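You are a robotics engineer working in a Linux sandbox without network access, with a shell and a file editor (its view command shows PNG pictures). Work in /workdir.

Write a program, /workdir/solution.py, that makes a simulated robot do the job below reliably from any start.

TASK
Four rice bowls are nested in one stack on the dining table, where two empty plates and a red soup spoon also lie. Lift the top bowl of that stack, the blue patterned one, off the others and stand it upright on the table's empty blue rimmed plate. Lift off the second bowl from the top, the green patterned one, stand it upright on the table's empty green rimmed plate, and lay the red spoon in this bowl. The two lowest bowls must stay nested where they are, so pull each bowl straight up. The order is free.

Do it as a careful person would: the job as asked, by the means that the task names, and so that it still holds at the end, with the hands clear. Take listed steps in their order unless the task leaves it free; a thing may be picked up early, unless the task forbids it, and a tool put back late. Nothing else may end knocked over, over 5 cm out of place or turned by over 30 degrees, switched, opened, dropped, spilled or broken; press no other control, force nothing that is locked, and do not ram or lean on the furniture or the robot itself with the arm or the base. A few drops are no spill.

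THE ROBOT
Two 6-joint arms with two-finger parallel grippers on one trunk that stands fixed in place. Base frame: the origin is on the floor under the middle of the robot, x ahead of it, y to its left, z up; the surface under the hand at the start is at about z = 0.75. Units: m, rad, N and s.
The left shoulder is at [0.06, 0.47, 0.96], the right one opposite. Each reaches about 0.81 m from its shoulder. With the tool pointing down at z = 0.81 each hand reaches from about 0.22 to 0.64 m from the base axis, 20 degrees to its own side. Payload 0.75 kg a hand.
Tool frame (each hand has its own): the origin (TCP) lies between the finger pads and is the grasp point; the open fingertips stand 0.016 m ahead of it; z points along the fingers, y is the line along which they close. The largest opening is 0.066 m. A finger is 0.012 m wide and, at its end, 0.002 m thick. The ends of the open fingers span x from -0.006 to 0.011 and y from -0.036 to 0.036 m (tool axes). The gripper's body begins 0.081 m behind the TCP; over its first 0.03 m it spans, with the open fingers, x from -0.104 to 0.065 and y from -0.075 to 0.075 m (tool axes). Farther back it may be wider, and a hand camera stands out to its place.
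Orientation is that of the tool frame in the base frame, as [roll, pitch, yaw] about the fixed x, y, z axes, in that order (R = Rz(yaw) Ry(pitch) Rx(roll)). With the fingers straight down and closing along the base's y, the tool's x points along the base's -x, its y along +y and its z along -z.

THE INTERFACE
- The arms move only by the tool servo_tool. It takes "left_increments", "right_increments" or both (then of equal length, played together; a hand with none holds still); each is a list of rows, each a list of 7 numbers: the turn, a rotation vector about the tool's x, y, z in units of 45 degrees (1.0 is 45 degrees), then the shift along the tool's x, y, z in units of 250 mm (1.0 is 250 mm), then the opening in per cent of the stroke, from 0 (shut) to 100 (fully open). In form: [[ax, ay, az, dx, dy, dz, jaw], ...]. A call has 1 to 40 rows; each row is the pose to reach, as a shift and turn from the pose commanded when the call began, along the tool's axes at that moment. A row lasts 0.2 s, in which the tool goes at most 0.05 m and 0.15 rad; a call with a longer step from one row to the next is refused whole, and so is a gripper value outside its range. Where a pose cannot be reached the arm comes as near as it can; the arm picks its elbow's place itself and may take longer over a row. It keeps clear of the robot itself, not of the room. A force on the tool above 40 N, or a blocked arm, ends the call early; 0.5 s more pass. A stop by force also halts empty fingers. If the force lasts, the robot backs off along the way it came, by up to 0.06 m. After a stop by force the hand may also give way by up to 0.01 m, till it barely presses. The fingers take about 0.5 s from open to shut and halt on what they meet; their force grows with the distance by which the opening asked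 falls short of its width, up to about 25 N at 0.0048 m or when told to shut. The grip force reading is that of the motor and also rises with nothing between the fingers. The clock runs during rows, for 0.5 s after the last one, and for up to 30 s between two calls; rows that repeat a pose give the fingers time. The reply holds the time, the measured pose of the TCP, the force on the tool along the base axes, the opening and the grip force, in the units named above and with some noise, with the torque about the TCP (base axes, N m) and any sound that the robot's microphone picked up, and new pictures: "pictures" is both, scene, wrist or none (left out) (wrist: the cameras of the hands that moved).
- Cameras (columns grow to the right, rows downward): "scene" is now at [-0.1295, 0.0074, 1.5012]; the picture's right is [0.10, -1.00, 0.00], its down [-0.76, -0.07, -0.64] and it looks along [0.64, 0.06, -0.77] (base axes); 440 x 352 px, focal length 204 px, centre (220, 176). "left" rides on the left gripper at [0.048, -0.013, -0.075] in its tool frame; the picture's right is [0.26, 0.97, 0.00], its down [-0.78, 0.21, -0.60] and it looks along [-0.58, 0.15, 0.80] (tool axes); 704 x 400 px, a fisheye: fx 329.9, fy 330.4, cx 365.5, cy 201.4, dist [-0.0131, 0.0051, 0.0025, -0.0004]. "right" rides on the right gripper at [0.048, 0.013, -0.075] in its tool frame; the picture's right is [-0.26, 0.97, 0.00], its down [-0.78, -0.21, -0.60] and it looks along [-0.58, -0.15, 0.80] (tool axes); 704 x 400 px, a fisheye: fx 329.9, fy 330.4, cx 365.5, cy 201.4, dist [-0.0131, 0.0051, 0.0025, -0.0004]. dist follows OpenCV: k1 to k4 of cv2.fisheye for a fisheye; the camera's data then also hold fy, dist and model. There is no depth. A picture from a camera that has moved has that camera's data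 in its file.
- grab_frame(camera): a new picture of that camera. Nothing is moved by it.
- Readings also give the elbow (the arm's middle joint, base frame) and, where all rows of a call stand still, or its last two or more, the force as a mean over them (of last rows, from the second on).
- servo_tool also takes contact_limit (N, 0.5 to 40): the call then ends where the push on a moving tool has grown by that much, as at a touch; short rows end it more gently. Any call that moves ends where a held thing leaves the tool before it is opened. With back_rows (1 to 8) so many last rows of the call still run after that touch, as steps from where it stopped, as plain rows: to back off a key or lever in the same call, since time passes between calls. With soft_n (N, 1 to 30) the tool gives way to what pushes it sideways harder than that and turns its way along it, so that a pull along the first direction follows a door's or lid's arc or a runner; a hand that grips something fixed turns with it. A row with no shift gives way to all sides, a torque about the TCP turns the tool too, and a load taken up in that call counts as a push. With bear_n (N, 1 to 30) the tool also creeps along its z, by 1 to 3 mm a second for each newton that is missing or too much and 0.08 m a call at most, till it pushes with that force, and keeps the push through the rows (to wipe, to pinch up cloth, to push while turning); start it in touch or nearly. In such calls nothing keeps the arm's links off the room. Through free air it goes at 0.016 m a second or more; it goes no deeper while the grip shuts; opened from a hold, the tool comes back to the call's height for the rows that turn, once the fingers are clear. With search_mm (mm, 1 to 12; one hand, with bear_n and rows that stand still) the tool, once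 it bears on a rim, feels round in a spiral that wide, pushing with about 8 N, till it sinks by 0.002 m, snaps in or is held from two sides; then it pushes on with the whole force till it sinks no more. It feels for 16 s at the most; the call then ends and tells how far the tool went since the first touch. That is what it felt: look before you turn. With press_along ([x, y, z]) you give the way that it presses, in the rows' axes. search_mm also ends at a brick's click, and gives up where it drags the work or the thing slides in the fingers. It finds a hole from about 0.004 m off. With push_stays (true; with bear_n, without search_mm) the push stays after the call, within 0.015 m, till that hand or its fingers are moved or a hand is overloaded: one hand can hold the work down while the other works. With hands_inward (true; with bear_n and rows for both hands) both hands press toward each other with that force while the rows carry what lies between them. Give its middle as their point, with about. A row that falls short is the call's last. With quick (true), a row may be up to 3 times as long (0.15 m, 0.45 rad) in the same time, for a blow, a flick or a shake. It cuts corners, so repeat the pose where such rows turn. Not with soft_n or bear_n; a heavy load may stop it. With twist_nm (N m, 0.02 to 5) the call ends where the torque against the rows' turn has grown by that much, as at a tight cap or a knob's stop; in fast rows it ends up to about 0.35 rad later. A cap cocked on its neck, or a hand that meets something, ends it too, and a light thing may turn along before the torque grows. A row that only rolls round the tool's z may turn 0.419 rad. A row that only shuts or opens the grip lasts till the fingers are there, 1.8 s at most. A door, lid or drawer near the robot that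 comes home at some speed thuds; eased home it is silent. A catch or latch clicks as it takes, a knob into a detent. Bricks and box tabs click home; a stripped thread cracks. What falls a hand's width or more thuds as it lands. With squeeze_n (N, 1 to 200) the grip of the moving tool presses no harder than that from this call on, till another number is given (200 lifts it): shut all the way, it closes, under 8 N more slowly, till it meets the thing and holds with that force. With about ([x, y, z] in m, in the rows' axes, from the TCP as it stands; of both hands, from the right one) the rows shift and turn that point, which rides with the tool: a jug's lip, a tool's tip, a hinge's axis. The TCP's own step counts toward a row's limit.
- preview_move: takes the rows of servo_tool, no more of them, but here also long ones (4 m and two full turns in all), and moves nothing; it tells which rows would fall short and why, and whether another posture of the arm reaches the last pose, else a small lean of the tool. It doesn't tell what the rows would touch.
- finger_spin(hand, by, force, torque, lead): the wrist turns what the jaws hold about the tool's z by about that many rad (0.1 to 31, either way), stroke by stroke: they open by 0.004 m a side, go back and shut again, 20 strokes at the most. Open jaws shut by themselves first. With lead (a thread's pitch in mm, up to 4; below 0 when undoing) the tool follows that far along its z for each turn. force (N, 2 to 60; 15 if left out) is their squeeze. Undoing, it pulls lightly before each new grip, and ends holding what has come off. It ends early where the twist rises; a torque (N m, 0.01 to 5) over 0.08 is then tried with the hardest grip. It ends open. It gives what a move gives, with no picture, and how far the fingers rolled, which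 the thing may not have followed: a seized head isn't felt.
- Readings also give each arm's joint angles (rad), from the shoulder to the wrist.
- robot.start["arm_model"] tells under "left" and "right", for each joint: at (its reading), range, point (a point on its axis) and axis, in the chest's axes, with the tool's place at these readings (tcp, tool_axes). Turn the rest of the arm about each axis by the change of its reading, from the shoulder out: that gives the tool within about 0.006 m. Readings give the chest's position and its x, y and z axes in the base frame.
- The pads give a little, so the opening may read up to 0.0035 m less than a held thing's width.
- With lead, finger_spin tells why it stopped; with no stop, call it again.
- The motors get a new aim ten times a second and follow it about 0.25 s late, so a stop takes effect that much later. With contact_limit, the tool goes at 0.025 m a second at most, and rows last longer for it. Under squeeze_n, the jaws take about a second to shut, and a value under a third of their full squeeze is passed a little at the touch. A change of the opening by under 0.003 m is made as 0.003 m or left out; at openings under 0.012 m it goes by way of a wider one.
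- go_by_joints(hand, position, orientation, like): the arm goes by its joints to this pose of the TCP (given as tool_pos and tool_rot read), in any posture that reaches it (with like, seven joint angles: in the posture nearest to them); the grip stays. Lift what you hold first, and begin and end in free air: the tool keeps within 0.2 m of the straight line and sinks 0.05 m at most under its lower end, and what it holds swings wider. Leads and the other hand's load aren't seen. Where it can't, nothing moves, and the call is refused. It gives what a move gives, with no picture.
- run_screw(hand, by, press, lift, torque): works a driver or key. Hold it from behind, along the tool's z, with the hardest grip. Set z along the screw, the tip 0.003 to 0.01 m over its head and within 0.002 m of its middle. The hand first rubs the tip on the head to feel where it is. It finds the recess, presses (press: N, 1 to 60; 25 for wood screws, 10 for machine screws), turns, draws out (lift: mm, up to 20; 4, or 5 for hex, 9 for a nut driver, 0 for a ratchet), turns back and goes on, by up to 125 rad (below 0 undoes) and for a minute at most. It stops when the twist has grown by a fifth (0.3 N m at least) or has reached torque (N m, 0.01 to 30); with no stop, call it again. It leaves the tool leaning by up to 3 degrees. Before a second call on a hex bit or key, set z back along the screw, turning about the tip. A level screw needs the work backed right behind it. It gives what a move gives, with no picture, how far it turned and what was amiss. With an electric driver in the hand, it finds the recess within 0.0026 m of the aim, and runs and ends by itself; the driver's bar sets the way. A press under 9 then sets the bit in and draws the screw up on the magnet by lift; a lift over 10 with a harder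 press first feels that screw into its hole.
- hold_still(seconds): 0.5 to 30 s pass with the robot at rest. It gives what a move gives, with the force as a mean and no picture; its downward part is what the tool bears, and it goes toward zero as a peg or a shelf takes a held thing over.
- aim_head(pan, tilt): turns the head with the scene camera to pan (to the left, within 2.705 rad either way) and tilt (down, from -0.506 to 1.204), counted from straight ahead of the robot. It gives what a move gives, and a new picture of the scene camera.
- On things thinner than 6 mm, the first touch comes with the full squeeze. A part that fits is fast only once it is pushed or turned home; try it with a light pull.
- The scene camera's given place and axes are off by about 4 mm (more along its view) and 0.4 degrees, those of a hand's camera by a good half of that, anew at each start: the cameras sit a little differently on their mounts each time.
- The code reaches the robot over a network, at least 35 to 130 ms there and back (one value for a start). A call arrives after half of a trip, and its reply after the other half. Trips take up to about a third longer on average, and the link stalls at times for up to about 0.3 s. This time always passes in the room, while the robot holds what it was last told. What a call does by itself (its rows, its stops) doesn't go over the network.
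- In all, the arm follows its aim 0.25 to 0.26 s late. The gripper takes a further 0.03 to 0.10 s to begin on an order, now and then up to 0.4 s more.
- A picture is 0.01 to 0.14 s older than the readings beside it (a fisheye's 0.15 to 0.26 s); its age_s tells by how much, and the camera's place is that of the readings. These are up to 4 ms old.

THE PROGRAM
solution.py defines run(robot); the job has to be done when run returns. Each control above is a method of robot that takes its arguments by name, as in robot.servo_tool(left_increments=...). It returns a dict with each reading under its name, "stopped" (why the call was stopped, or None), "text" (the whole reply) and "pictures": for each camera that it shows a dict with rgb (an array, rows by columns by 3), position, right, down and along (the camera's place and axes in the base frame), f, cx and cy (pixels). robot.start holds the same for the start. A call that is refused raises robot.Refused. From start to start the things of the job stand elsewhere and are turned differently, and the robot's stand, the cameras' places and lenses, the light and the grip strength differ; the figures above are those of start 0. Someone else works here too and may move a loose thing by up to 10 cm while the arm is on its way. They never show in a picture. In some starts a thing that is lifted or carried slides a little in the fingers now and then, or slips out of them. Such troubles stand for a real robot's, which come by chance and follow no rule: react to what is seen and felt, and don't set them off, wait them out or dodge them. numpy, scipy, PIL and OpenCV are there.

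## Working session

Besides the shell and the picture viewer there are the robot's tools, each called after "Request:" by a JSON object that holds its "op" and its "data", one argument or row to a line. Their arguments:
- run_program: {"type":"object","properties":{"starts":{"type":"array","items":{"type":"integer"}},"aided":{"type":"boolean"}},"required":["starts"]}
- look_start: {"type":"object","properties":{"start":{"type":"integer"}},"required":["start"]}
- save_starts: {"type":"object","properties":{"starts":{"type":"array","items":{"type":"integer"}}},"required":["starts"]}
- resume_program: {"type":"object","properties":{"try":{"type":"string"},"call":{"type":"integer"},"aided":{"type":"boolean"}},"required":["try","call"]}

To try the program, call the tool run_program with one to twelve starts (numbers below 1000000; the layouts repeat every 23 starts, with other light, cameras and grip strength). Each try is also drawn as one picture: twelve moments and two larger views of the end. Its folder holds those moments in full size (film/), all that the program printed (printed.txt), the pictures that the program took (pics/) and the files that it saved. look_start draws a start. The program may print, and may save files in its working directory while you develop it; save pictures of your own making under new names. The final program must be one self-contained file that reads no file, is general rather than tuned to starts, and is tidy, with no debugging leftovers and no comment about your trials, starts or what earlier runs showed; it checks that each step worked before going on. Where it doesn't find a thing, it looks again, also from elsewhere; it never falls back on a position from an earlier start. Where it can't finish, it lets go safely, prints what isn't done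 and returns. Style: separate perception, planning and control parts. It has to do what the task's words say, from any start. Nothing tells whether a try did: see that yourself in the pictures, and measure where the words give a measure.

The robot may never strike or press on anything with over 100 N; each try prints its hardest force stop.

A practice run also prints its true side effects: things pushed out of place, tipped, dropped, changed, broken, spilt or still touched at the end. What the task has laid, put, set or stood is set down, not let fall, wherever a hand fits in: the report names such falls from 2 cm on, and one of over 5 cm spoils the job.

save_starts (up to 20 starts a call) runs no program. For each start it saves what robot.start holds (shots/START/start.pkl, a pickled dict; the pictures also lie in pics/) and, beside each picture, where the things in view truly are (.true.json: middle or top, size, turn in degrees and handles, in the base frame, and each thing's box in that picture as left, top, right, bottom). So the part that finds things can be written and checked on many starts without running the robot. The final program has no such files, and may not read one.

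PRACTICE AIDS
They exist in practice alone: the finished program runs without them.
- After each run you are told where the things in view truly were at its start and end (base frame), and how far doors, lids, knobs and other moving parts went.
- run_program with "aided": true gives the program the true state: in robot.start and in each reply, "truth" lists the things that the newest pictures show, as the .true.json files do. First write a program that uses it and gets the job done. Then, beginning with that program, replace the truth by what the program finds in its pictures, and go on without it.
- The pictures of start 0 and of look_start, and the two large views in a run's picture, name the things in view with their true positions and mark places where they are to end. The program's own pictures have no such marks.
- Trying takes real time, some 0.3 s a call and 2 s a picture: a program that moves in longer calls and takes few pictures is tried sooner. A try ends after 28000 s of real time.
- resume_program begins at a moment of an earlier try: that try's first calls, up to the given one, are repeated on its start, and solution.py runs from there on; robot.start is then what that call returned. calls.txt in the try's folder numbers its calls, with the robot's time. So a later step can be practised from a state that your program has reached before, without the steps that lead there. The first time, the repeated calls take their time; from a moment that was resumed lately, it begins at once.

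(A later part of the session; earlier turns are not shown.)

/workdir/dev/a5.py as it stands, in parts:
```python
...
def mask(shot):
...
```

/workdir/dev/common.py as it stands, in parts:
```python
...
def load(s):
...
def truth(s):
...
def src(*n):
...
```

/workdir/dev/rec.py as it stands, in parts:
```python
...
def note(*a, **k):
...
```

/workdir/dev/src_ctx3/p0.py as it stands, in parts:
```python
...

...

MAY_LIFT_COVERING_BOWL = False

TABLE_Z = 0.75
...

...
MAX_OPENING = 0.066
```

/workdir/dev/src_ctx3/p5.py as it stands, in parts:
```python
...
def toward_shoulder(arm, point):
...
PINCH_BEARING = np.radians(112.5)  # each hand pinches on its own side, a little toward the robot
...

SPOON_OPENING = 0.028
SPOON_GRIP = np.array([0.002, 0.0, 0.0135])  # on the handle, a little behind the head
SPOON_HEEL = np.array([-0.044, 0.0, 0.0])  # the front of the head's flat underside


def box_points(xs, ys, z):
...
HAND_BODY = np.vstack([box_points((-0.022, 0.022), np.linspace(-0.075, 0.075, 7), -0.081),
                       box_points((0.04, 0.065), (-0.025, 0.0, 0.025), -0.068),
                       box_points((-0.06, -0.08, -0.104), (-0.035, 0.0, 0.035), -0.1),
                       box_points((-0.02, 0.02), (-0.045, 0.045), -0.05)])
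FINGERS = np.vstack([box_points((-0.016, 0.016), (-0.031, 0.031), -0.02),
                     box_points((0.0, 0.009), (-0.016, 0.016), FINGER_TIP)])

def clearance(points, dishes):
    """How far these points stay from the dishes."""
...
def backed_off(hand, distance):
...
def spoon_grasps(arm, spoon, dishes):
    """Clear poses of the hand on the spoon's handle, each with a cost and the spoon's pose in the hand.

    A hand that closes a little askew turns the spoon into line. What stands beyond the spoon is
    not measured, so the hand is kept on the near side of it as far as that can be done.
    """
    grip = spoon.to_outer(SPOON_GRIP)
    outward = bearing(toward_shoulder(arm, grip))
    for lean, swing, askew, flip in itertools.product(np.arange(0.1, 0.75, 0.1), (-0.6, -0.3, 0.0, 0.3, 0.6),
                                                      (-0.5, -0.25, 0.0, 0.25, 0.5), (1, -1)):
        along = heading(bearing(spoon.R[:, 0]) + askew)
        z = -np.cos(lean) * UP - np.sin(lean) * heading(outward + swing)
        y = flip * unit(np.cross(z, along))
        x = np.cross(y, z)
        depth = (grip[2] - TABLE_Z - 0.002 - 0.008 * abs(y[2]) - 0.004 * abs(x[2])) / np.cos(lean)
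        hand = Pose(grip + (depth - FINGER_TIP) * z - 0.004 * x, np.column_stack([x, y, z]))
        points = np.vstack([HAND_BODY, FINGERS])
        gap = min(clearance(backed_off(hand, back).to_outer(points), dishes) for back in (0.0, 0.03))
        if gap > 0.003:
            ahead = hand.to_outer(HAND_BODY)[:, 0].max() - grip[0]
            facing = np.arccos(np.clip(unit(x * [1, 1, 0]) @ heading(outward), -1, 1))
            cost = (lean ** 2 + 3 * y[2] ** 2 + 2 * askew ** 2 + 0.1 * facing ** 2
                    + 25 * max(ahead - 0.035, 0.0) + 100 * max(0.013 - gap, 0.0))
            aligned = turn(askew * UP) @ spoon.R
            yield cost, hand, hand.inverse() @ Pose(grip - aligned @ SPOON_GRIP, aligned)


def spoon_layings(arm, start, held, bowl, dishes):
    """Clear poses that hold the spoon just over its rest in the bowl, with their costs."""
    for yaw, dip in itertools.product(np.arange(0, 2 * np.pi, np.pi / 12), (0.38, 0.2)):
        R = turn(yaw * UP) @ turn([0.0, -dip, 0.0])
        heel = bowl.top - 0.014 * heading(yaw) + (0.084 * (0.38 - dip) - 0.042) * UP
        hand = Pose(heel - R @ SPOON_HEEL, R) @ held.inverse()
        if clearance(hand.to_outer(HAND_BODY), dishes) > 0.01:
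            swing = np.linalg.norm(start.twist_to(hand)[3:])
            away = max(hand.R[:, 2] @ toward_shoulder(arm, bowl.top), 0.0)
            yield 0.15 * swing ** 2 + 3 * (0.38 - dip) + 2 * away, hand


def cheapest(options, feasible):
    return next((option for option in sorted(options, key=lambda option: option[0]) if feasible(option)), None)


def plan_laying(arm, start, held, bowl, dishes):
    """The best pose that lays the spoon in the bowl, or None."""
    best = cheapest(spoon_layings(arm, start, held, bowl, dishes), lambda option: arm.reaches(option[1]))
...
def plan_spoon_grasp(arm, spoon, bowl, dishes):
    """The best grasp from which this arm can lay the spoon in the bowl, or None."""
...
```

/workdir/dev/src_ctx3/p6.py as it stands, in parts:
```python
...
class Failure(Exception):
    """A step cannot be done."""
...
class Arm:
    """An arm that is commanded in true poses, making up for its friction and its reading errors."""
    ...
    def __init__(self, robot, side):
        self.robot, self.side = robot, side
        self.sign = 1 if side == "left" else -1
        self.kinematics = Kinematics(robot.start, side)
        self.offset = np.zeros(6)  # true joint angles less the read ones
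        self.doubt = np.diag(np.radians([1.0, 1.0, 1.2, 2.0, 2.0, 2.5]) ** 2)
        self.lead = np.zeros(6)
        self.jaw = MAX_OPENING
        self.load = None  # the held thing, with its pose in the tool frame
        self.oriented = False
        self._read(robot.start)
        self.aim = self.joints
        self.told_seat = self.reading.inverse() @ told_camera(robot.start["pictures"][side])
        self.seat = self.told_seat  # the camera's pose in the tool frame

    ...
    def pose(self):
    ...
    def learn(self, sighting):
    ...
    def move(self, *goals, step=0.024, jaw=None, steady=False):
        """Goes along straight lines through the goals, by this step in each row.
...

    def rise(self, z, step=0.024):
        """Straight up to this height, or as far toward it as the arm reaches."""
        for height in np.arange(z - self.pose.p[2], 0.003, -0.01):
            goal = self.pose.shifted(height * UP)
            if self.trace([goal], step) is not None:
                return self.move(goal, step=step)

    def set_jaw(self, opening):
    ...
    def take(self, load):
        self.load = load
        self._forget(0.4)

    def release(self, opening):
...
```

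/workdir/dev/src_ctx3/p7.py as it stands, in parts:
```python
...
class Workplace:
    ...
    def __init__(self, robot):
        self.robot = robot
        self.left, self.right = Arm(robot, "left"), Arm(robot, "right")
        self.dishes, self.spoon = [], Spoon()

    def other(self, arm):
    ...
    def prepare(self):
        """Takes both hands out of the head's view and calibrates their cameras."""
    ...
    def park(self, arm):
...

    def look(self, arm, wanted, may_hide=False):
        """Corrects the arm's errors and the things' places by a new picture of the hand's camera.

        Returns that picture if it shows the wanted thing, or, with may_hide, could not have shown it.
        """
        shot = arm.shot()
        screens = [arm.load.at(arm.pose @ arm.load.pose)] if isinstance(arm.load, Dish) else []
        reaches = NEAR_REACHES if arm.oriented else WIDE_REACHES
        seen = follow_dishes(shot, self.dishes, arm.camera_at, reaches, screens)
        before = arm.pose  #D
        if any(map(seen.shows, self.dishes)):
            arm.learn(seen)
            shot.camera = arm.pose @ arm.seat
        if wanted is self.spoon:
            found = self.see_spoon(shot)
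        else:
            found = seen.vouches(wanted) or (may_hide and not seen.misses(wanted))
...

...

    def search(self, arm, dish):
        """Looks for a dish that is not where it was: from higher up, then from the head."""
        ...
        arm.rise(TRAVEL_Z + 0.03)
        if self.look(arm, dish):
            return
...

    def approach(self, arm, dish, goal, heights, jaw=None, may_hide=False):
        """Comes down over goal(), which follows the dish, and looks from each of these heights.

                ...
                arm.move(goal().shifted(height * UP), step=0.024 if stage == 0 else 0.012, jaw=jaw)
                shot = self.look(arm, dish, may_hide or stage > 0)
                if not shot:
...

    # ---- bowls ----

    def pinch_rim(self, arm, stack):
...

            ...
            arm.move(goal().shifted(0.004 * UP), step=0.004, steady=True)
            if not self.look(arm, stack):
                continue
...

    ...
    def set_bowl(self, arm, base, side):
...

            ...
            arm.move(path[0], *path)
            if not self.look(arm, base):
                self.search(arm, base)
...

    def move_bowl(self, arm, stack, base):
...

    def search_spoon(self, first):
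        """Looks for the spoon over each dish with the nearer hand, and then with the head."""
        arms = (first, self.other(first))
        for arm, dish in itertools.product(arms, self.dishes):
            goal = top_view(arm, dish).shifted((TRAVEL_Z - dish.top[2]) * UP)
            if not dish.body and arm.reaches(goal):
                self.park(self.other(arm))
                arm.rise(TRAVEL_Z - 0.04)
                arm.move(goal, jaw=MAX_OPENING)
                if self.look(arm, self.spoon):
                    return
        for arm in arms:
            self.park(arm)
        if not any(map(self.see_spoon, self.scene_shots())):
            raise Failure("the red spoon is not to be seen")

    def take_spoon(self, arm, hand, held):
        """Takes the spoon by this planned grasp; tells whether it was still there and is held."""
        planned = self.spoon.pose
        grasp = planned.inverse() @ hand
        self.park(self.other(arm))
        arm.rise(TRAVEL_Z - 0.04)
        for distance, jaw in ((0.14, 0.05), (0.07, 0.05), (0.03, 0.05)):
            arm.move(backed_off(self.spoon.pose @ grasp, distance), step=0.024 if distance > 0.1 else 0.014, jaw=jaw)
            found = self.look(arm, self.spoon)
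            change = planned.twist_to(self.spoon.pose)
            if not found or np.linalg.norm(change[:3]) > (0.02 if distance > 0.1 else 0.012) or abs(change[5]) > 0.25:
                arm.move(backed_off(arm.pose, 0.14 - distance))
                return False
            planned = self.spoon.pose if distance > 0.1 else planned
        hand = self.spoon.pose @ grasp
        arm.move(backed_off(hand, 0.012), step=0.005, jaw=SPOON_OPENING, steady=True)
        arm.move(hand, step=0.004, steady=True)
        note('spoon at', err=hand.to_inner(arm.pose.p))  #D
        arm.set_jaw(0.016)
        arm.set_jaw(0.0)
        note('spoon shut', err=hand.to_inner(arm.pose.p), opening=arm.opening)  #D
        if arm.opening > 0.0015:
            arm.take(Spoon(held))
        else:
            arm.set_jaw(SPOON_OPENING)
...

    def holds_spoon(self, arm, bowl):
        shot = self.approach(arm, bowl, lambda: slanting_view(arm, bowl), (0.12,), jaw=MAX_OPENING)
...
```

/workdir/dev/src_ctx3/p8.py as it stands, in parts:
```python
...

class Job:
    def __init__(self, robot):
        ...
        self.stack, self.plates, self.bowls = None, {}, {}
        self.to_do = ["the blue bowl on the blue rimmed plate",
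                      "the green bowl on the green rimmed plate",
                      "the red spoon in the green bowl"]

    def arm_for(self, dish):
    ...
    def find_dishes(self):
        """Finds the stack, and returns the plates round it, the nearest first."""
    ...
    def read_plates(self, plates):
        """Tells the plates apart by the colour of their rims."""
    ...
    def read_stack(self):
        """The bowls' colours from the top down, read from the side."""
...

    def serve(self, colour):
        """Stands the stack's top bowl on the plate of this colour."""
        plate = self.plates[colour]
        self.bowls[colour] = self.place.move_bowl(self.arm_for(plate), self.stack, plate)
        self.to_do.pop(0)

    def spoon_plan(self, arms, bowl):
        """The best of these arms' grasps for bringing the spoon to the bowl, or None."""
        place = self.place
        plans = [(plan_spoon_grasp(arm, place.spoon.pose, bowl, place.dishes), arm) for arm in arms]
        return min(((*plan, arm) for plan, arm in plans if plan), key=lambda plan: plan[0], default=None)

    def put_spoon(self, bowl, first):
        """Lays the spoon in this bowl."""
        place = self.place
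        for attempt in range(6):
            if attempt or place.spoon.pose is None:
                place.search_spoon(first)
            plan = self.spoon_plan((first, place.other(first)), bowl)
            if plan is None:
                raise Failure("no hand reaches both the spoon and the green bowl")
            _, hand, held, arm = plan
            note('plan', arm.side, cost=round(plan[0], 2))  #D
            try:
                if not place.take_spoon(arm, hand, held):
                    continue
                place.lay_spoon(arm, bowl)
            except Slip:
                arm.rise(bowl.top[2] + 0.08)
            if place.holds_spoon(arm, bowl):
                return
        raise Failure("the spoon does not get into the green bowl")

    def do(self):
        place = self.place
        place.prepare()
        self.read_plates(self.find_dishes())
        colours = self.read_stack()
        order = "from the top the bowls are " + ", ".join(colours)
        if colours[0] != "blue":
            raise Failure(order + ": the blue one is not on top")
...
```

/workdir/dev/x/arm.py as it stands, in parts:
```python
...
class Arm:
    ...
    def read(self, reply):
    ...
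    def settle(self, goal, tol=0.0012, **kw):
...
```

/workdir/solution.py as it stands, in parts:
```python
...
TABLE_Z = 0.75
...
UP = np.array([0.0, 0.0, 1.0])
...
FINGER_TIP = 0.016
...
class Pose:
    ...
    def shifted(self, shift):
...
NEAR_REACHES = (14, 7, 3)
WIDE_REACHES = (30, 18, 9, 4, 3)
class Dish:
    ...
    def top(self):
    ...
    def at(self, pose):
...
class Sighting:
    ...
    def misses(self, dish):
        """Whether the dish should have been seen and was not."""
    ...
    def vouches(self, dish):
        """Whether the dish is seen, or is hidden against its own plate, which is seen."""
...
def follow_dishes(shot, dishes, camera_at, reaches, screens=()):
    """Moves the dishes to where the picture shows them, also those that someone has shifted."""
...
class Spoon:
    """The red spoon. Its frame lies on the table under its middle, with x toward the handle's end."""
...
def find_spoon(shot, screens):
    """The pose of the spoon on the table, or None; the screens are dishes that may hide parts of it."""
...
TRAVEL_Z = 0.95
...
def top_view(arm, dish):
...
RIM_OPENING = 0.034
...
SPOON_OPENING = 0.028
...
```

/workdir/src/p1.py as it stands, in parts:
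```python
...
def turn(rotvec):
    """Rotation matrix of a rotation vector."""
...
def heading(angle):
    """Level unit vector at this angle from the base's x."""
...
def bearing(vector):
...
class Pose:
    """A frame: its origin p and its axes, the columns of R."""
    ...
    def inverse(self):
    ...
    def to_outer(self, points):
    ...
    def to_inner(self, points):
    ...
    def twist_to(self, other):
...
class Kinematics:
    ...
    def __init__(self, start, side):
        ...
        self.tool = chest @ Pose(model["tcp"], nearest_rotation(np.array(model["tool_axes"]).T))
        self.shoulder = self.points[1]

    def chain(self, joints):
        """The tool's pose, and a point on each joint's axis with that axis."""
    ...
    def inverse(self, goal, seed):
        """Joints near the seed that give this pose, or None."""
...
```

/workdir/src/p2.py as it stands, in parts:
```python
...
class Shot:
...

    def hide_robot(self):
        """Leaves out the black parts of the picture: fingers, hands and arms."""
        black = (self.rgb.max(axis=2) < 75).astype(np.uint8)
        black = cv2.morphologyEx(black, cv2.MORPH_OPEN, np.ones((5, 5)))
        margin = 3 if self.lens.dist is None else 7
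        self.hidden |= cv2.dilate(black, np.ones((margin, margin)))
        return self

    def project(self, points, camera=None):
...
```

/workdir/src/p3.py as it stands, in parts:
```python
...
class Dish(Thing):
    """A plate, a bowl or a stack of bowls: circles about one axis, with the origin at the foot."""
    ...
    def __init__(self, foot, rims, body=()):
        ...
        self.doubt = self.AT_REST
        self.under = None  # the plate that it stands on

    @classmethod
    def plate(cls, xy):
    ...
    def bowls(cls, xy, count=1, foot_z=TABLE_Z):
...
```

View /workdir/dev/v.png

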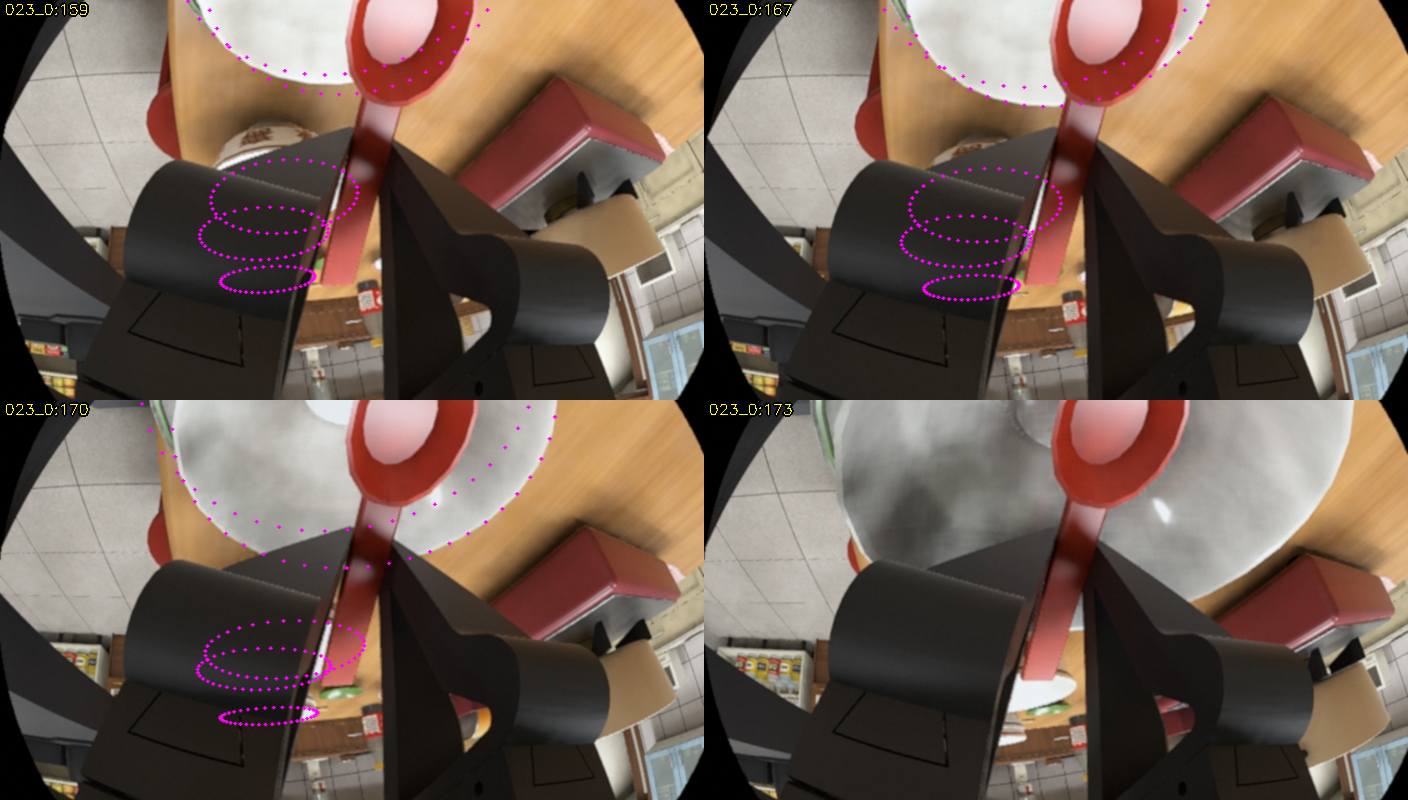

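```bash
cd /workdir; python3 - <<'E'
s=open('src/p2.py').read()
s=s.replace('''    def hide_robot(self):
        """Leaves out the black parts of the picture: fingers, hands and arms."""
        black = (self.rgb.max(axis=2) < 75).astype(np.uint8)
        black = cv2.morphologyEx(black, cv2.MORPH_OPEN, np.ones((5, 5)))
        margin = 3 if self.lens.dist is None else 7
        self.hidden |= cv2.dilate(black, np.ones((margin, margin)))
        return self
''','''    def hide(self, mask):
        """Leaves out the patches of this mask, with a margin."""
        patches = cv2.morphologyEx(mask.astype(np.uint8), cv2.MORPH_OPEN, np.ones((5, 5)))
        margin = 3 if self.lens.dist is None else 7
        self.hidden = self.hidden | cv2.dilate(patches, np.ones((margin, margin)))
        return self

    def hide_robot(self):
        """Leaves out the black parts of the picture: fingers, hands and arms."""
        return self.hide(self.rgb.max(axis=2) < 75)
''')
open('src/p2.py','w').write(s)

s=open('src/p1.py').read()
s=s.replace('''        self.shoulder = self.points[1]
''','''        self.shoulder = self.points[1]
        self.wrist = self.tool.to_inner(self.points[4])  # in the tool frame
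''')
open('src/p1.py','w').write(s)

s=open('src/p5.py').read()
s=s.replace("SPOON_OPENING = 0.028","SPOON_OPENING = 0.032").replace("[0.002, 0.0, 0.0135]","[0.005, 0.0, 0.012]").replace("[-0.044, 0.0, 0.0]","[-0.045, 0.0, 0.0]")
s=s.replace("""SPOON_HEEL = np""","""EASY_REACH = 0.555  # from shoulder to wrist; a straighter arm reads its friction as a large force
SPOON_HEEL = np""") if 0 else s
s=s.replace("""  # the front of the head's flat underside
""","""  # the front of the head's flat underside
EASY_REACH = 0.555  # from shoulder to wrist; a straighter arm reads its friction as a large force
""")
s=s.replace("(-0.031, 0.031), -0.02","(-0.033, 0.033), -0.02").replace("(-0.016, 0.016), FINGER_TIP","(-0.018, 0.018), FINGER_TIP")
s=s.replace("np.arange(0.1, 0.75, 0.1)","np.arange(0.1, 0.95, 0.1)").replace("0.008 * abs(y[2])","0.009 * abs(y[2])")
s=s.replace("""            cost = (lean ** 2 + 3 * y[2] ** 2 + 2 * askew ** 2 + 0.1 * facing ** 2
                    + 25 * max(ahead - 0.035, 0.0) + 100 * max(0.013 - gap, 0.0))
""","""            reach = np.linalg.norm(hand.to_outer(arm.kinematics.wrist) - arm.kinematics.shoulder)
            cost = (lean ** 2 + 3 * y[2] ** 2 + 2 * askew ** 2 + 0.1 * facing ** 2 + 25 * max(ahead - 0.035, 0.0)
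                    + 100 * max(0.013 - gap, 0.0) + 400 * max(reach - EASY_REACH, 0.0) ** 2)
""")
a=s.index('def spoon_layings')
s=s[:a]+'''def spoon_layings(arm, start, held, bowl, dishes):
    """Clear poses that hold the spoon just over its rest in the bowl, with their costs.

    The handle is kept away from the part of the rim by which the bowl is still to be lifted.
    """
    for yaw, dip in itertools.product(np.arange(0, 2 * np.pi, np.pi / 12), (0.38, 0.2)):
        if bowl.handled_at is not None and np.cos(yaw - bowl.handled_at) > np.cos(1.1):
            continue
        R = turn(yaw * UP) @ turn([0.0, -dip, 0.0])
        heel = bowl.top - 0.014 * heading(yaw) + (0.084 * (0.38 - dip) - 0.042) * UP
        hand = Pose(heel - R @ SPOON_HEEL, R) @ held.inverse()
        if clearance(hand.to_outer(HAND_BODY), dishes) > 0.01:
            swing = np.linalg.norm(start.twist_to(hand)[3:])
            away = max(hand.R[:, 2] @ toward_shoulder(arm, bowl.top), 0.0)
            yield 0.15 * swing ** 2 + 3 * (0.38 - dip) + 2 * away, hand


'''+s[s.index('def cheapest'):]
open('src/p5.py','w').write(s)
s=open('src/p3.py').read()
s=s.replace("""        self.under = None  # the plate that it stands on
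""","""        self.under = None  # the plate that it stands on
        self.handled_at = None  # the bearing of the part of the rim that has to stay free for a hand
""")
open('src/p3.py','w').write(s)
E
cat > dev/b9.py <<'E'
from common import *
import time,sys
src(0,1,2,3,4,5,6)
st=load(0)
class Rb: start=st
A={s:Arm(Rb,s) for s in('left','right')}
def lying(x,y,yaw): return Pose([x,y,TABLE_Z],turn(yaw*UP))
def truegap(hand,c):
    g=9
    for back in (0,.03,.06,.1):
        h=backed_off(hand,back); P=np.vstack([h.to_outer(HAND_BODY),h.to_outer(HAND_BODY-[0,0,.03]),h.to_outer(FINGERS)])-[c[0],c[1],0]
        def box(lo,hi): return np.linalg.norm(np.maximum(np.maximum(np.array(lo)-P,P-np.array(hi)),0),axis=1).min()
        g=min(g,box([.2,-.195,.75],[.5,.135,.82]),box([.178,-.17,.77],[.2,-.08,.815]),box([.195,-.022,.903],[.3,.042,.922]),np.maximum(np.hypot(P[:,0]-.33,P[:,1]-.01)-.097,P[:,2]-.93).min())
    return g
def scene(s):
    T=truth(s); sp=T['melamine soup spoon']; c=T['blue flower rice bowl']['centre']; spoon=lying(*sp['centre'][:2],np.radians(sp['yaw']))
    stack=Dish.bowls(c,2); stack.handled_at=PINCH_BEARING+.15; gp=Dish.plate(T['green rimmed side plate']['centre']); bp=Dish.plate(T['blue rimmed side plate']['centre'])
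    return spoon,c,stack,[stack,gp,bp,Dish.bowls(bp.top,2,.7555)]
def best(spoon,stack,D):
    P=[(plan_spoon_grasp(A[side],spoon,stack,D),side) for side in A]; P=[(*p,s) for p,s in P if p]
    return min(P,key=lambda p:p[0]) if P else None
if __name__=='__main__':
  for s in range(23):
    spoon,c,stack,D=scene(s); t=time.time(); cost,h,held,side=best(spoon,stack,D); lay=plan_laying(A[side],h,held,stack,D); K=A[side].kinematics
    askew=np.degrees(bearing((h@held).R[:,0])-bearing(spoon.R[:,0])+np.pi)%360-180
    print(s,'%s c%.2f lean%.0f roll%.0f askew%.0f gap%.0f stove%.0f reach%.0f swing%.0f laylean%.0f layreach%.0f dip%.0f yaw%.0f'%(side[0],cost,np.degrees(np.arccos(-h.R[2,2])),np.degrees(np.arcsin(h.R[2,1])),askew,1e3*clearance(h.to_outer(np.vstack([HAND_BODY,FINGERS])),D),1e3*truegap(h,c),1e3*np.linalg.norm(h.to_outer(K.wrist)-K.shoulder),np.degrees(np.linalg.norm(h.twist_to(lay)[3:])),np.degrees(np.arccos(-lay.R[2,2])),1e3*np.linalg.norm(lay.to_outer(K.wrist)-K.shoulder),np.degrees(np.arcsin((lay@held).R[2,0])),np.degrees(bearing((lay@held).R[:,0]))),'%.1fs'%(time.time()-t))
E
cd dev; OMP_NUM_THREADS=1 python3 b9.py
```

```text
0 l c0.71 lean23 roll23 askew0 gap28 stove30 reach549 swing22 laylean31 layreach507 dip22 yaw-90 2.6s
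1 l c1.68 lean23 roll21 askew14 gap15 stove45 reach581 swing23 laylean23 layreach523 dip22 yaw-165 1.6s
2 l c0.81 lean23 roll17 askew0 gap13 stove39 reach559 swing22 laylean41 layreach475 dip22 yaw-90 1.6s
3 l c0.63 lean29 roll11 askew14 gap27 stove36 reach477 swing78 laylean11 layreach514 dip22 yaw45 2.3s
4 l c0.43 lean29 roll12 askew0 gap27 stove32 reach508 swing12 laylean39 layreach490 dip11 yaw-60 2.4s
5 r c1.63 lean34 roll4 askew0 gap13 stove8 reach583 swing22 laylean13 layreach544 dip22 yaw-105 0.2s
6 l c0.46 lean34 roll7 askew0 gap13 stove58 reach443 swing72 laylean13 layreach540 dip22 yaw-165 2.8s
7 r c0.85 lean34 roll-12 askew0 gap16 stove16 reach555 swing22 laylean15 layreach529 dip22 yaw-105 0.3s
8 l c0.84 lean17 roll16 askew14 gap13 stove46 reach558 swing22 laylean33 layreach498 dip22 yaw-90 1.3s
9 l c2.25 lean29 roll5 askew29 gap7 stove24 reach560 swing12 laylean40 layreach466 dip11 yaw-90 0.2s
10 l c0.74 lean23 roll23 askew0 gap13 stove70 reach454 swing52 laylean28 layreach470 dip22 yaw45 2.7s
11 l c0.76 lean23 roll23 askew0 gap23 stove36 reach532 swing37 laylean34 layreach493 dip22 yaw45 1.8s
12 l c0.61 lean29 roll9 askew0 gap27 stove37 reach514 swing12 laylean40 layreach513 dip11 yaw-30 3.1s
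13 l c0.92 lean29 roll16 askew14 gap19 stove37 reach556 swing57 laylean15 layreach529 dip22 yaw45 1.7s
14 l c1.49 lean29 roll3 askew14 gap10 stove10 reach582 swing74 laylean7 layreach538 dip22 yaw45 0.8s
15 l c0.70 lean29 roll-7 askew0 gap27 stove48 reach549 swing13 laylean40 layreach583 dip11 yaw30 2.8s
16 l c0.72 lean29 roll14 askew14 gap16 stove65 reach516 swing13 laylean39 layreach492 dip11 yaw-60 1.4s
17 l c0.90 lean23 roll4 askew0 gap12 stove26 reach577 swing25 laylean45 layreach447 dip22 yaw-45 0.4s
18 r c0.71 lean17 roll-15 askew0 gap15 stove35 reach536 swing22 laylean19 layreach564 dip22 yaw-90 1.5s
19 r c1.21 lean29 roll3 askew0 gap12 stove7 reach579 swing13 laylean40 layreach503 dip11 yaw45 0.2s
20 l c0.70 lean23 roll23 askew0 gap20 stove9 reach553 swing49 laylean30 layreach487 dip22 yaw45 0.8s
21 l c0.74 lean23 roll23 askew0 gap25 stove29 reach550 swing42 laylean34 layreach517 dip22 yaw45 2.5s
22 r c0.87 lean17 roll-2 askew14 gap14 stove37 reach555 swing25 laylean39 layreach449 dip22 yaw15 0.3s
```

```bash
cd /workdir/dev; cat > b15.py <<'E'
exec(open('b9.py').read().split("if __name__")[0])
for s in (5,7,14,19,20):
    spoon,c,stack,D=scene(s); cost,hand,held,side=best(spoon,stack,D); print(s,side,(spoon.p-c)[:2]*1e3,np.degrees(bearing(spoon.R[:,0])).round(),'x',hand.R[:,0].round(1),'y',hand.R[:,1].round(1),'z',hand.R[:,2].round(1))
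    for back in (0,.03,.06,.1,.14):
        h=backed_off(hand,back); Q=np.vstack([HAND_BODY,HAND_BODY-[0,0,.03],FINGERS]); P=h.to_outer(Q)-[c[0],c[1],0]
        def box(lo,hi): d=np.linalg.norm(np.maximum(np.maximum(np.array(lo)-P,P-np.array(hi)),0),axis=1); return d.min(),Q[d.argmin()]
        g={'stove':box([.2,-.195,.75],[.5,.135,.82]),'knob':box([.178,-.17,.77],[.2,-.08,.815]),'handle':box([.195,-.022,.903],[.3,.042,.922])}
        k=min(g,key=lambda k:g[k][0]); print('   ',back,k,round(g[k][0]*1e3),g[k][1]*1e3)
E
OMP_NUM_THREADS=1 python3 b15.py
```

```text
5 right [115.   2.] -106.0 x [-0.3 -0.8 -0.6] y [-1.   0.3  0.1] z [ 0.1  0.6 -0.8]
    0 knob 8 [ 22. -75. -81.]
    0.03 knob 31 [ 22. -75. -81.]
    0.06 knob 47 [ 16. -33. -20.]
    0.1 knob 63 [  9. -18.  16.]
    0.14 knob 80 [  9. -18.  16.]
7 right [139. -37.] -103.0 x [-0.1 -0.8 -0.5] y [-1.   0.2 -0.2] z [ 0.3  0.5 -0.8]
    0 knob 16 [ 20. -45. -50.]
    0.03 knob 27 [ 16. -33. -20.]
    0.06 knob 39 [  9. -18.  16.]
    0.1 knob 56 [  9. -18.  16.]
    0.14 knob 85 [  9. -18.  16.]
14 left [146. -39.] 102.0 x [-0.4  0.8 -0.5] y [0.9 0.4 0. ] z [ 0.3 -0.4 -0.9]
    0 stove 21 [-20.  45. -50.]
    0.03 handle 10 [ -22.   75. -111.]
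    0.06 handle 10 [-22.  75. -81.]
    0.1 handle 32 [-22.  75. -81.]
    0.14 handle 55 [-16.  33. -20.]
19 right [124. -18.] 39.0 x [-0.7 -0.5 -0.5] y [-0.6  0.8  0. ] z [ 0.3  0.3 -0.9]
    0 handle 7 [-104.  -35. -100.]
    0.03 handle 22 [-104.  -35. -100.]
    0.06 handle 49 [-104.  -35. -100.]
    0.1 knob 77 [  0. -18.  16.]
    0.14 knob 104 [  0. -18.  16.]
20 left [165.  64.] 89.0 x [ 0.  1. -0.] y [ 0.9 -0.   0.4] z [ 0.4 -0.  -0.9]
    0 handle 9 [ -22.   75. -111.]
    0.03 handle 9 [-22.  75. -81.]
    0.06 handle 22 [-22.  75. -81.]
    0.1 handle 52 [-20.  45. -50.]
    0.14 handle 67 [-16.  33. -20.]
```

```bash
cd /workdir; python3 - <<'E'
s=open('src/p0.py').read()
s=s.replace("MAY_LIFT_COVERING_BOWL = False\n","""# The task calls the green bowl the second from the top and wants the two lowest left nested. Where
# the green one is the third, both cannot hold. With True, the bowl over it is lifted aside and
# afterwards nested in the lowest one; with False, the job stops after the blue bowl.
MAY_LIFT_COVERING_BOWL = True
""")
open('src/p0.py','w').write(s)

s=open('src/p6.py').read()
s=s.replace('''    def rise(self, z, step=0.024):''','''    def settle(self, goal, step, tolerance):
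        """Goes on to the goal in the same direction, and again while it stays short of it."""
        for _ in range(3):
            self.move(goal, step=step, steady=True)
            if (goal.p - self.pose.p) @ goal.R[:, 2] < tolerance:
                return

    def rise(self, z, step=0.024):''')
s=s.replace('''        self.load = None  # the held thing, with its pose in the tool frame
''','''        self.load = None  # the held thing, with its pose in the tool frame
        self.taken_at = None  # the tool's pose when it took that thing
''')
s=s.replace('''        self.load = load
''','''        self.load, self.taken_at = load, self.pose
''')
open('src/p6.py','w').write(s)

s=open('src/p7.py').read()
s=s.replace("self.dishes, self.spoon = [], Spoon()","self.dishes, self.spoon = [], None")
a=s.index('    def look(self'); b=s.index('    def search(self')
s=s[:a]+'''    def look(self, arm):
        """Corrects the arm's errors and the dishes' places by a new picture of the hand's camera."""
        shot, screens = arm.shot(), []
        if isinstance(arm.load, Dish):
            screens.append(arm.load.at(arm.pose @ arm.load.pose))
        elif isinstance(arm.load, Spoon):
            shot.hide(shot.redness > 20)
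        reaches = NEAR_REACHES if arm.oriented else WIDE_REACHES
        seen = follow_dishes(shot, self.dishes, arm.camera_at, reaches, screens)
        before = arm.pose  #D
        if any(map(seen.shows, self.dishes)):
            arm.learn(seen)
            shot.camera = arm.pose @ arm.seat
        note('look', arm.side, d=before.twist_to(arm.pose), sup=[(seen.support[d], seen.expected[d]) for d in self.dishes], pos=[d.top for d in self.dishes], offset=arm.offset, doubt=arm.doubt, ok=True, shot=(shot.camera.p, shot.camera.R), hand=(arm.pose.p, arm.pose.R), dishes=[(d.pose.p, d.pose.R, d.rims) for d in self.dishes + screens])  #D
        return shot, seen

    def look_for(self, arm, dish, may_hide=False):
        """A new picture if it shows the dish, or, with may_hide, could not have shown it."""
        shot, seen = self.look(arm)
        return shot if seen.vouches(dish) or (may_hide and not seen.misses(dish)) else None

    def look_for_spoon(self, arm):
        """Tells whether a new picture shows the spoon on the table, and notes where it lies."""
        shot, _ = self.look(arm)
        screens = [dish for dish in self.dishes if dish.body]
        found = find_spoon(shot, arm.camera_at, screens, self.spoon and self.spoon.pose)
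        before = arm.pose  #D
        if found:
            self.spoon, seen = found
            arm.learn(seen)
        note('spoon', q=find_spoon.last, p=self.spoon.pose.p if found else 0, yaw=round(np.degrees(bearing(self.spoon.pose.R[:, 0]))) if found else 0, err=arm.pose.p - before.p)  #D
        return found is not None

'''+s[b:]
s=s.replace("if self.look(arm, dish):","if self.look_for(arm, dish):").replace("shot = self.look(arm, dish, may_hide or stage > 0)","shot = self.look_for(arm, dish, may_hide or stage > 0)").replace("if not self.look(arm, stack):","if not self.look_for(arm, stack):").replace("if not self.look(arm, base):","if not self.look_for(arm, base):")
a=s.index('    def search_spoon'); b=s.index('    def holds_spoon')
s=s[:a]+'''    def search_spoon(self, first):
        """Looks for the spoon from where this hand is, and then from over each dish with either hand."""
        if self.look_for_spoon(first):
            return
        for arm, dish in itertools.product((first, self.other(first)), self.dishes):
            goal = top_view(arm, dish).shifted((TRAVEL_Z - dish.top[2]) * UP)
            if dish.under is None and arm.reaches(goal):
                self.park(self.other(arm))
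                arm.rise(TRAVEL_Z - 0.04)
                arm.move(goal, jaw=MAX_OPENING)
                if self.look_for_spoon(arm):
                    return
        raise Failure("the red spoon is not to be seen")

    def take_spoon(self, arm, hand, held):
        """Takes the spoon by this planned grasp; tells whether it was still there and is held."""
        grasp = self.spoon.pose.inverse() @ hand
        self.park(self.other(arm))
        arm.rise(TRAVEL_Z - 0.04)
        for distance, step, slack in ((0.14, 0.024, 0.022), (0.07, 0.014, 0.014), (0.03, 0.01, 0.01)):
            before = self.spoon.pose
            arm.move(backed_off(before @ grasp, distance), step=step, jaw=0.05)
            found = self.look_for_spoon(arm)
            change = before.twist_to(self.spoon.pose)
            if not found or np.linalg.norm(change[:3]) > slack or abs(change[5]) > 0.2:
                arm.move(backed_off(arm.pose, 0.14 - distance))
                return False
        hand = self.spoon.pose @ grasp
        arm.move(backed_off(hand, 0.012), step=0.005, jaw=SPOON_OPENING, steady=True)
        arm.settle(hand, 0.004, 0.003)
        note('spoon at', err=hand.to_inner(arm.pose.p))  #D
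        arm.set_jaw(0.02)
        arm.set_jaw(0.0)
        note('spoon shut', err=hand.to_inner(arm.pose.p), opening=arm.opening)  #D
        if arm.opening > 0.004:
            arm.take(Spoon(held))
        else:
            arm.set_jaw(SPOON_OPENING)
        arm.move(backed_off(arm.pose, 0.03), step=0.008)
        arm.move(backed_off(hand, 0.1))
        return arm.load is not None

    def lay_spoon(self, arm, bowl):
        """Brings the held spoon head down into the bowl and lets go of it just over its rest."""
        hand = plan_laying(arm, arm.pose, arm.load.pose, bowl, self.dishes)
        if hand is None:
            raise Failure("the spoon cannot be brought to the bowl")
        offset = hand.p - bowl.top
        self.approach(arm, bowl, lambda: Pose(bowl.top + offset, hand.R), (0.07, 0.035), may_hide=True)
        hand = Pose(bowl.top + offset, hand.R)
        arm.settle(hand, 0.006, 0.003)
        note('lay', err=arm.pose.p - hand.p)  #D
        arm.shot()  #D
        arm.release(0.024)
        arm.move(backed_off(hand, 0.03), step=0.01)
        arm.rise(bowl.top[2] + 0.08)

'''+s[b:]
s=s.replace('''    # ---- bowls ----
''','''    def put_back(self, arm):
        """Lets go of what the hand still holds, at the place where it took it."""
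        over = arm.taken_at.shifted(0.08 * UP)
        arm.rise(over.p[2])
        arm.move(over)
        arm.move(arm.taken_at, step=0.006)
        arm.release(RIM_OPENING)
        arm.rise(over.p[2], step=0.012)

    # ---- bowls ----
''')
open('src/p7.py','w').write(s)

s=open('src/p8.py').read()
a=s.index('    def serve(self')
s=s[:a]+'''    def serve(self, colour):
        """Stands the stack's top bowl on the plate of this colour."""
        plate = self.plates[colour]
        self.bowls[colour] = self.place.move_bowl(self.arm_for(plate), self.stack, plate)
        self.to_do.discard(colour)

    def put_spoon(self, bowl, arm):
        """Lays the spoon in this bowl, with the hand that reaches both best; looks first with this one."""
        place = self.place
        for _ in range(6):
            place.search_spoon(arm)
            plans = [(plan_spoon_grasp(each, place.spoon.pose, bowl, place.dishes), each)
                     for each in (place.left, place.right)]
            plans = [(*plan, each) for plan, each in plans if plan]
            if not plans:
                raise Failure("no hand reaches both the spoon and the green bowl")
            cost, hand, held, arm = min(plans, key=lambda plan: plan[0])
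            note('plan', arm.side, cost=round(cost, 2))  #D
            try:
                if not place.take_spoon(arm, hand, held):
                    continue
                place.lay_spoon(arm, bowl)
            except Slip:
                arm.rise(bowl.top[2] + 0.08)
            if place.holds_spoon(arm, bowl):
                return
        raise Failure("the spoon does not get into the green bowl")

    def try_spoon(self, bowl, arm):
        """The bowls are still to be served if the spoon fails."""
        try:
            self.put_spoon(bowl, arm)
            self.to_do.discard("spoon")
        except Failure as failure:
            print(f"Spoon: {failure}.")
            self.withdraw()

    def do(self):
        place = self.place
        place.prepare()
        self.read_plates(self.find_dishes())
        colours = self.read_stack()
        order = "from the top the bowls are " + ", ".join(colours)
        if colours[0] != "blue":
            raise Failure(order + ": the blue one is not on top")
        self.serve("blue")
        holder, server = self.arm_for(self.plates["blue"]), self.arm_for(self.plates["green"])
        covered = colours[1] != "green"
        if covered:
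            if colours[2] != "green" or not MAY_LIFT_COVERING_BOWL:
                raise Failure(order + ": the green one is among the two lowest, which must stay nested")
            print(f"Note: {order}; the {colours[1]} one is lifted aside and then nested in the lowest one.")
            self.to_do.add("cover")
            place.move_bowl(holder, self.stack, self.bowls["blue"])
        self.stack.handled_at = (PINCH_BEARING + 0.15) * server.sign
        self.try_spoon(self.stack, holder)
        self.serve("green")
        if not place.holds_spoon(server, self.bowls["green"]):
            self.to_do.add("spoon")
            self.try_spoon(self.bowls["green"], server)
        if covered:
            place.move_bowl(holder, self.bowls["blue"], self.stack)
            self.to_do.discard("cover")

    def withdraw(self):
        for arm in (self.place.left, self.place.right):
            if arm.load is not None:
                self.place.put_back(arm)
            self.place.park(arm)


def run(robot):
    job = Job(robot)
    try:
        job.do()
    except Failure as failure:
        print(f"Stopped: {failure}.")
    job.withdraw()
    for goal in sorted(job.to_do):
        print(f"Not done: {GOALS[goal]}.")
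'''
s=s.replace('''        self.to_do = ["the blue bowl on the blue rimmed plate",
                      "the green bowl on the green rimmed plate",
                      "the red spoon in the green bowl"]
''','''        self.to_do = {"blue", "green", "spoon"}
''')
s=s.replace('''class Job:''','''GOALS = {"blue": "the blue bowl upright on the blue rimmed plate",
         "green": "the green bowl upright on the green rimmed plate",
         "spoon": "the red spoon in the green bowl",
         "cover": "the bowl that was lifted aside nested in the stack again"}


class Job:''')
open('src/p8.py','w').write(s)
E
cat > dev/mk.sh <<'E'
#!/bin/bash
# usage: mk.sh [extra files]  -> development build with the recorder
cd /workdir; cat src/p?.py "$@" dev/rec.py > solution.py; python3 -m py_compile solution.py && wc -l solution.py
E
dev/mk.sh; python3 -m pyflakes solution.py 2>/dev/null | head
```

```text
1481 solution.py
```

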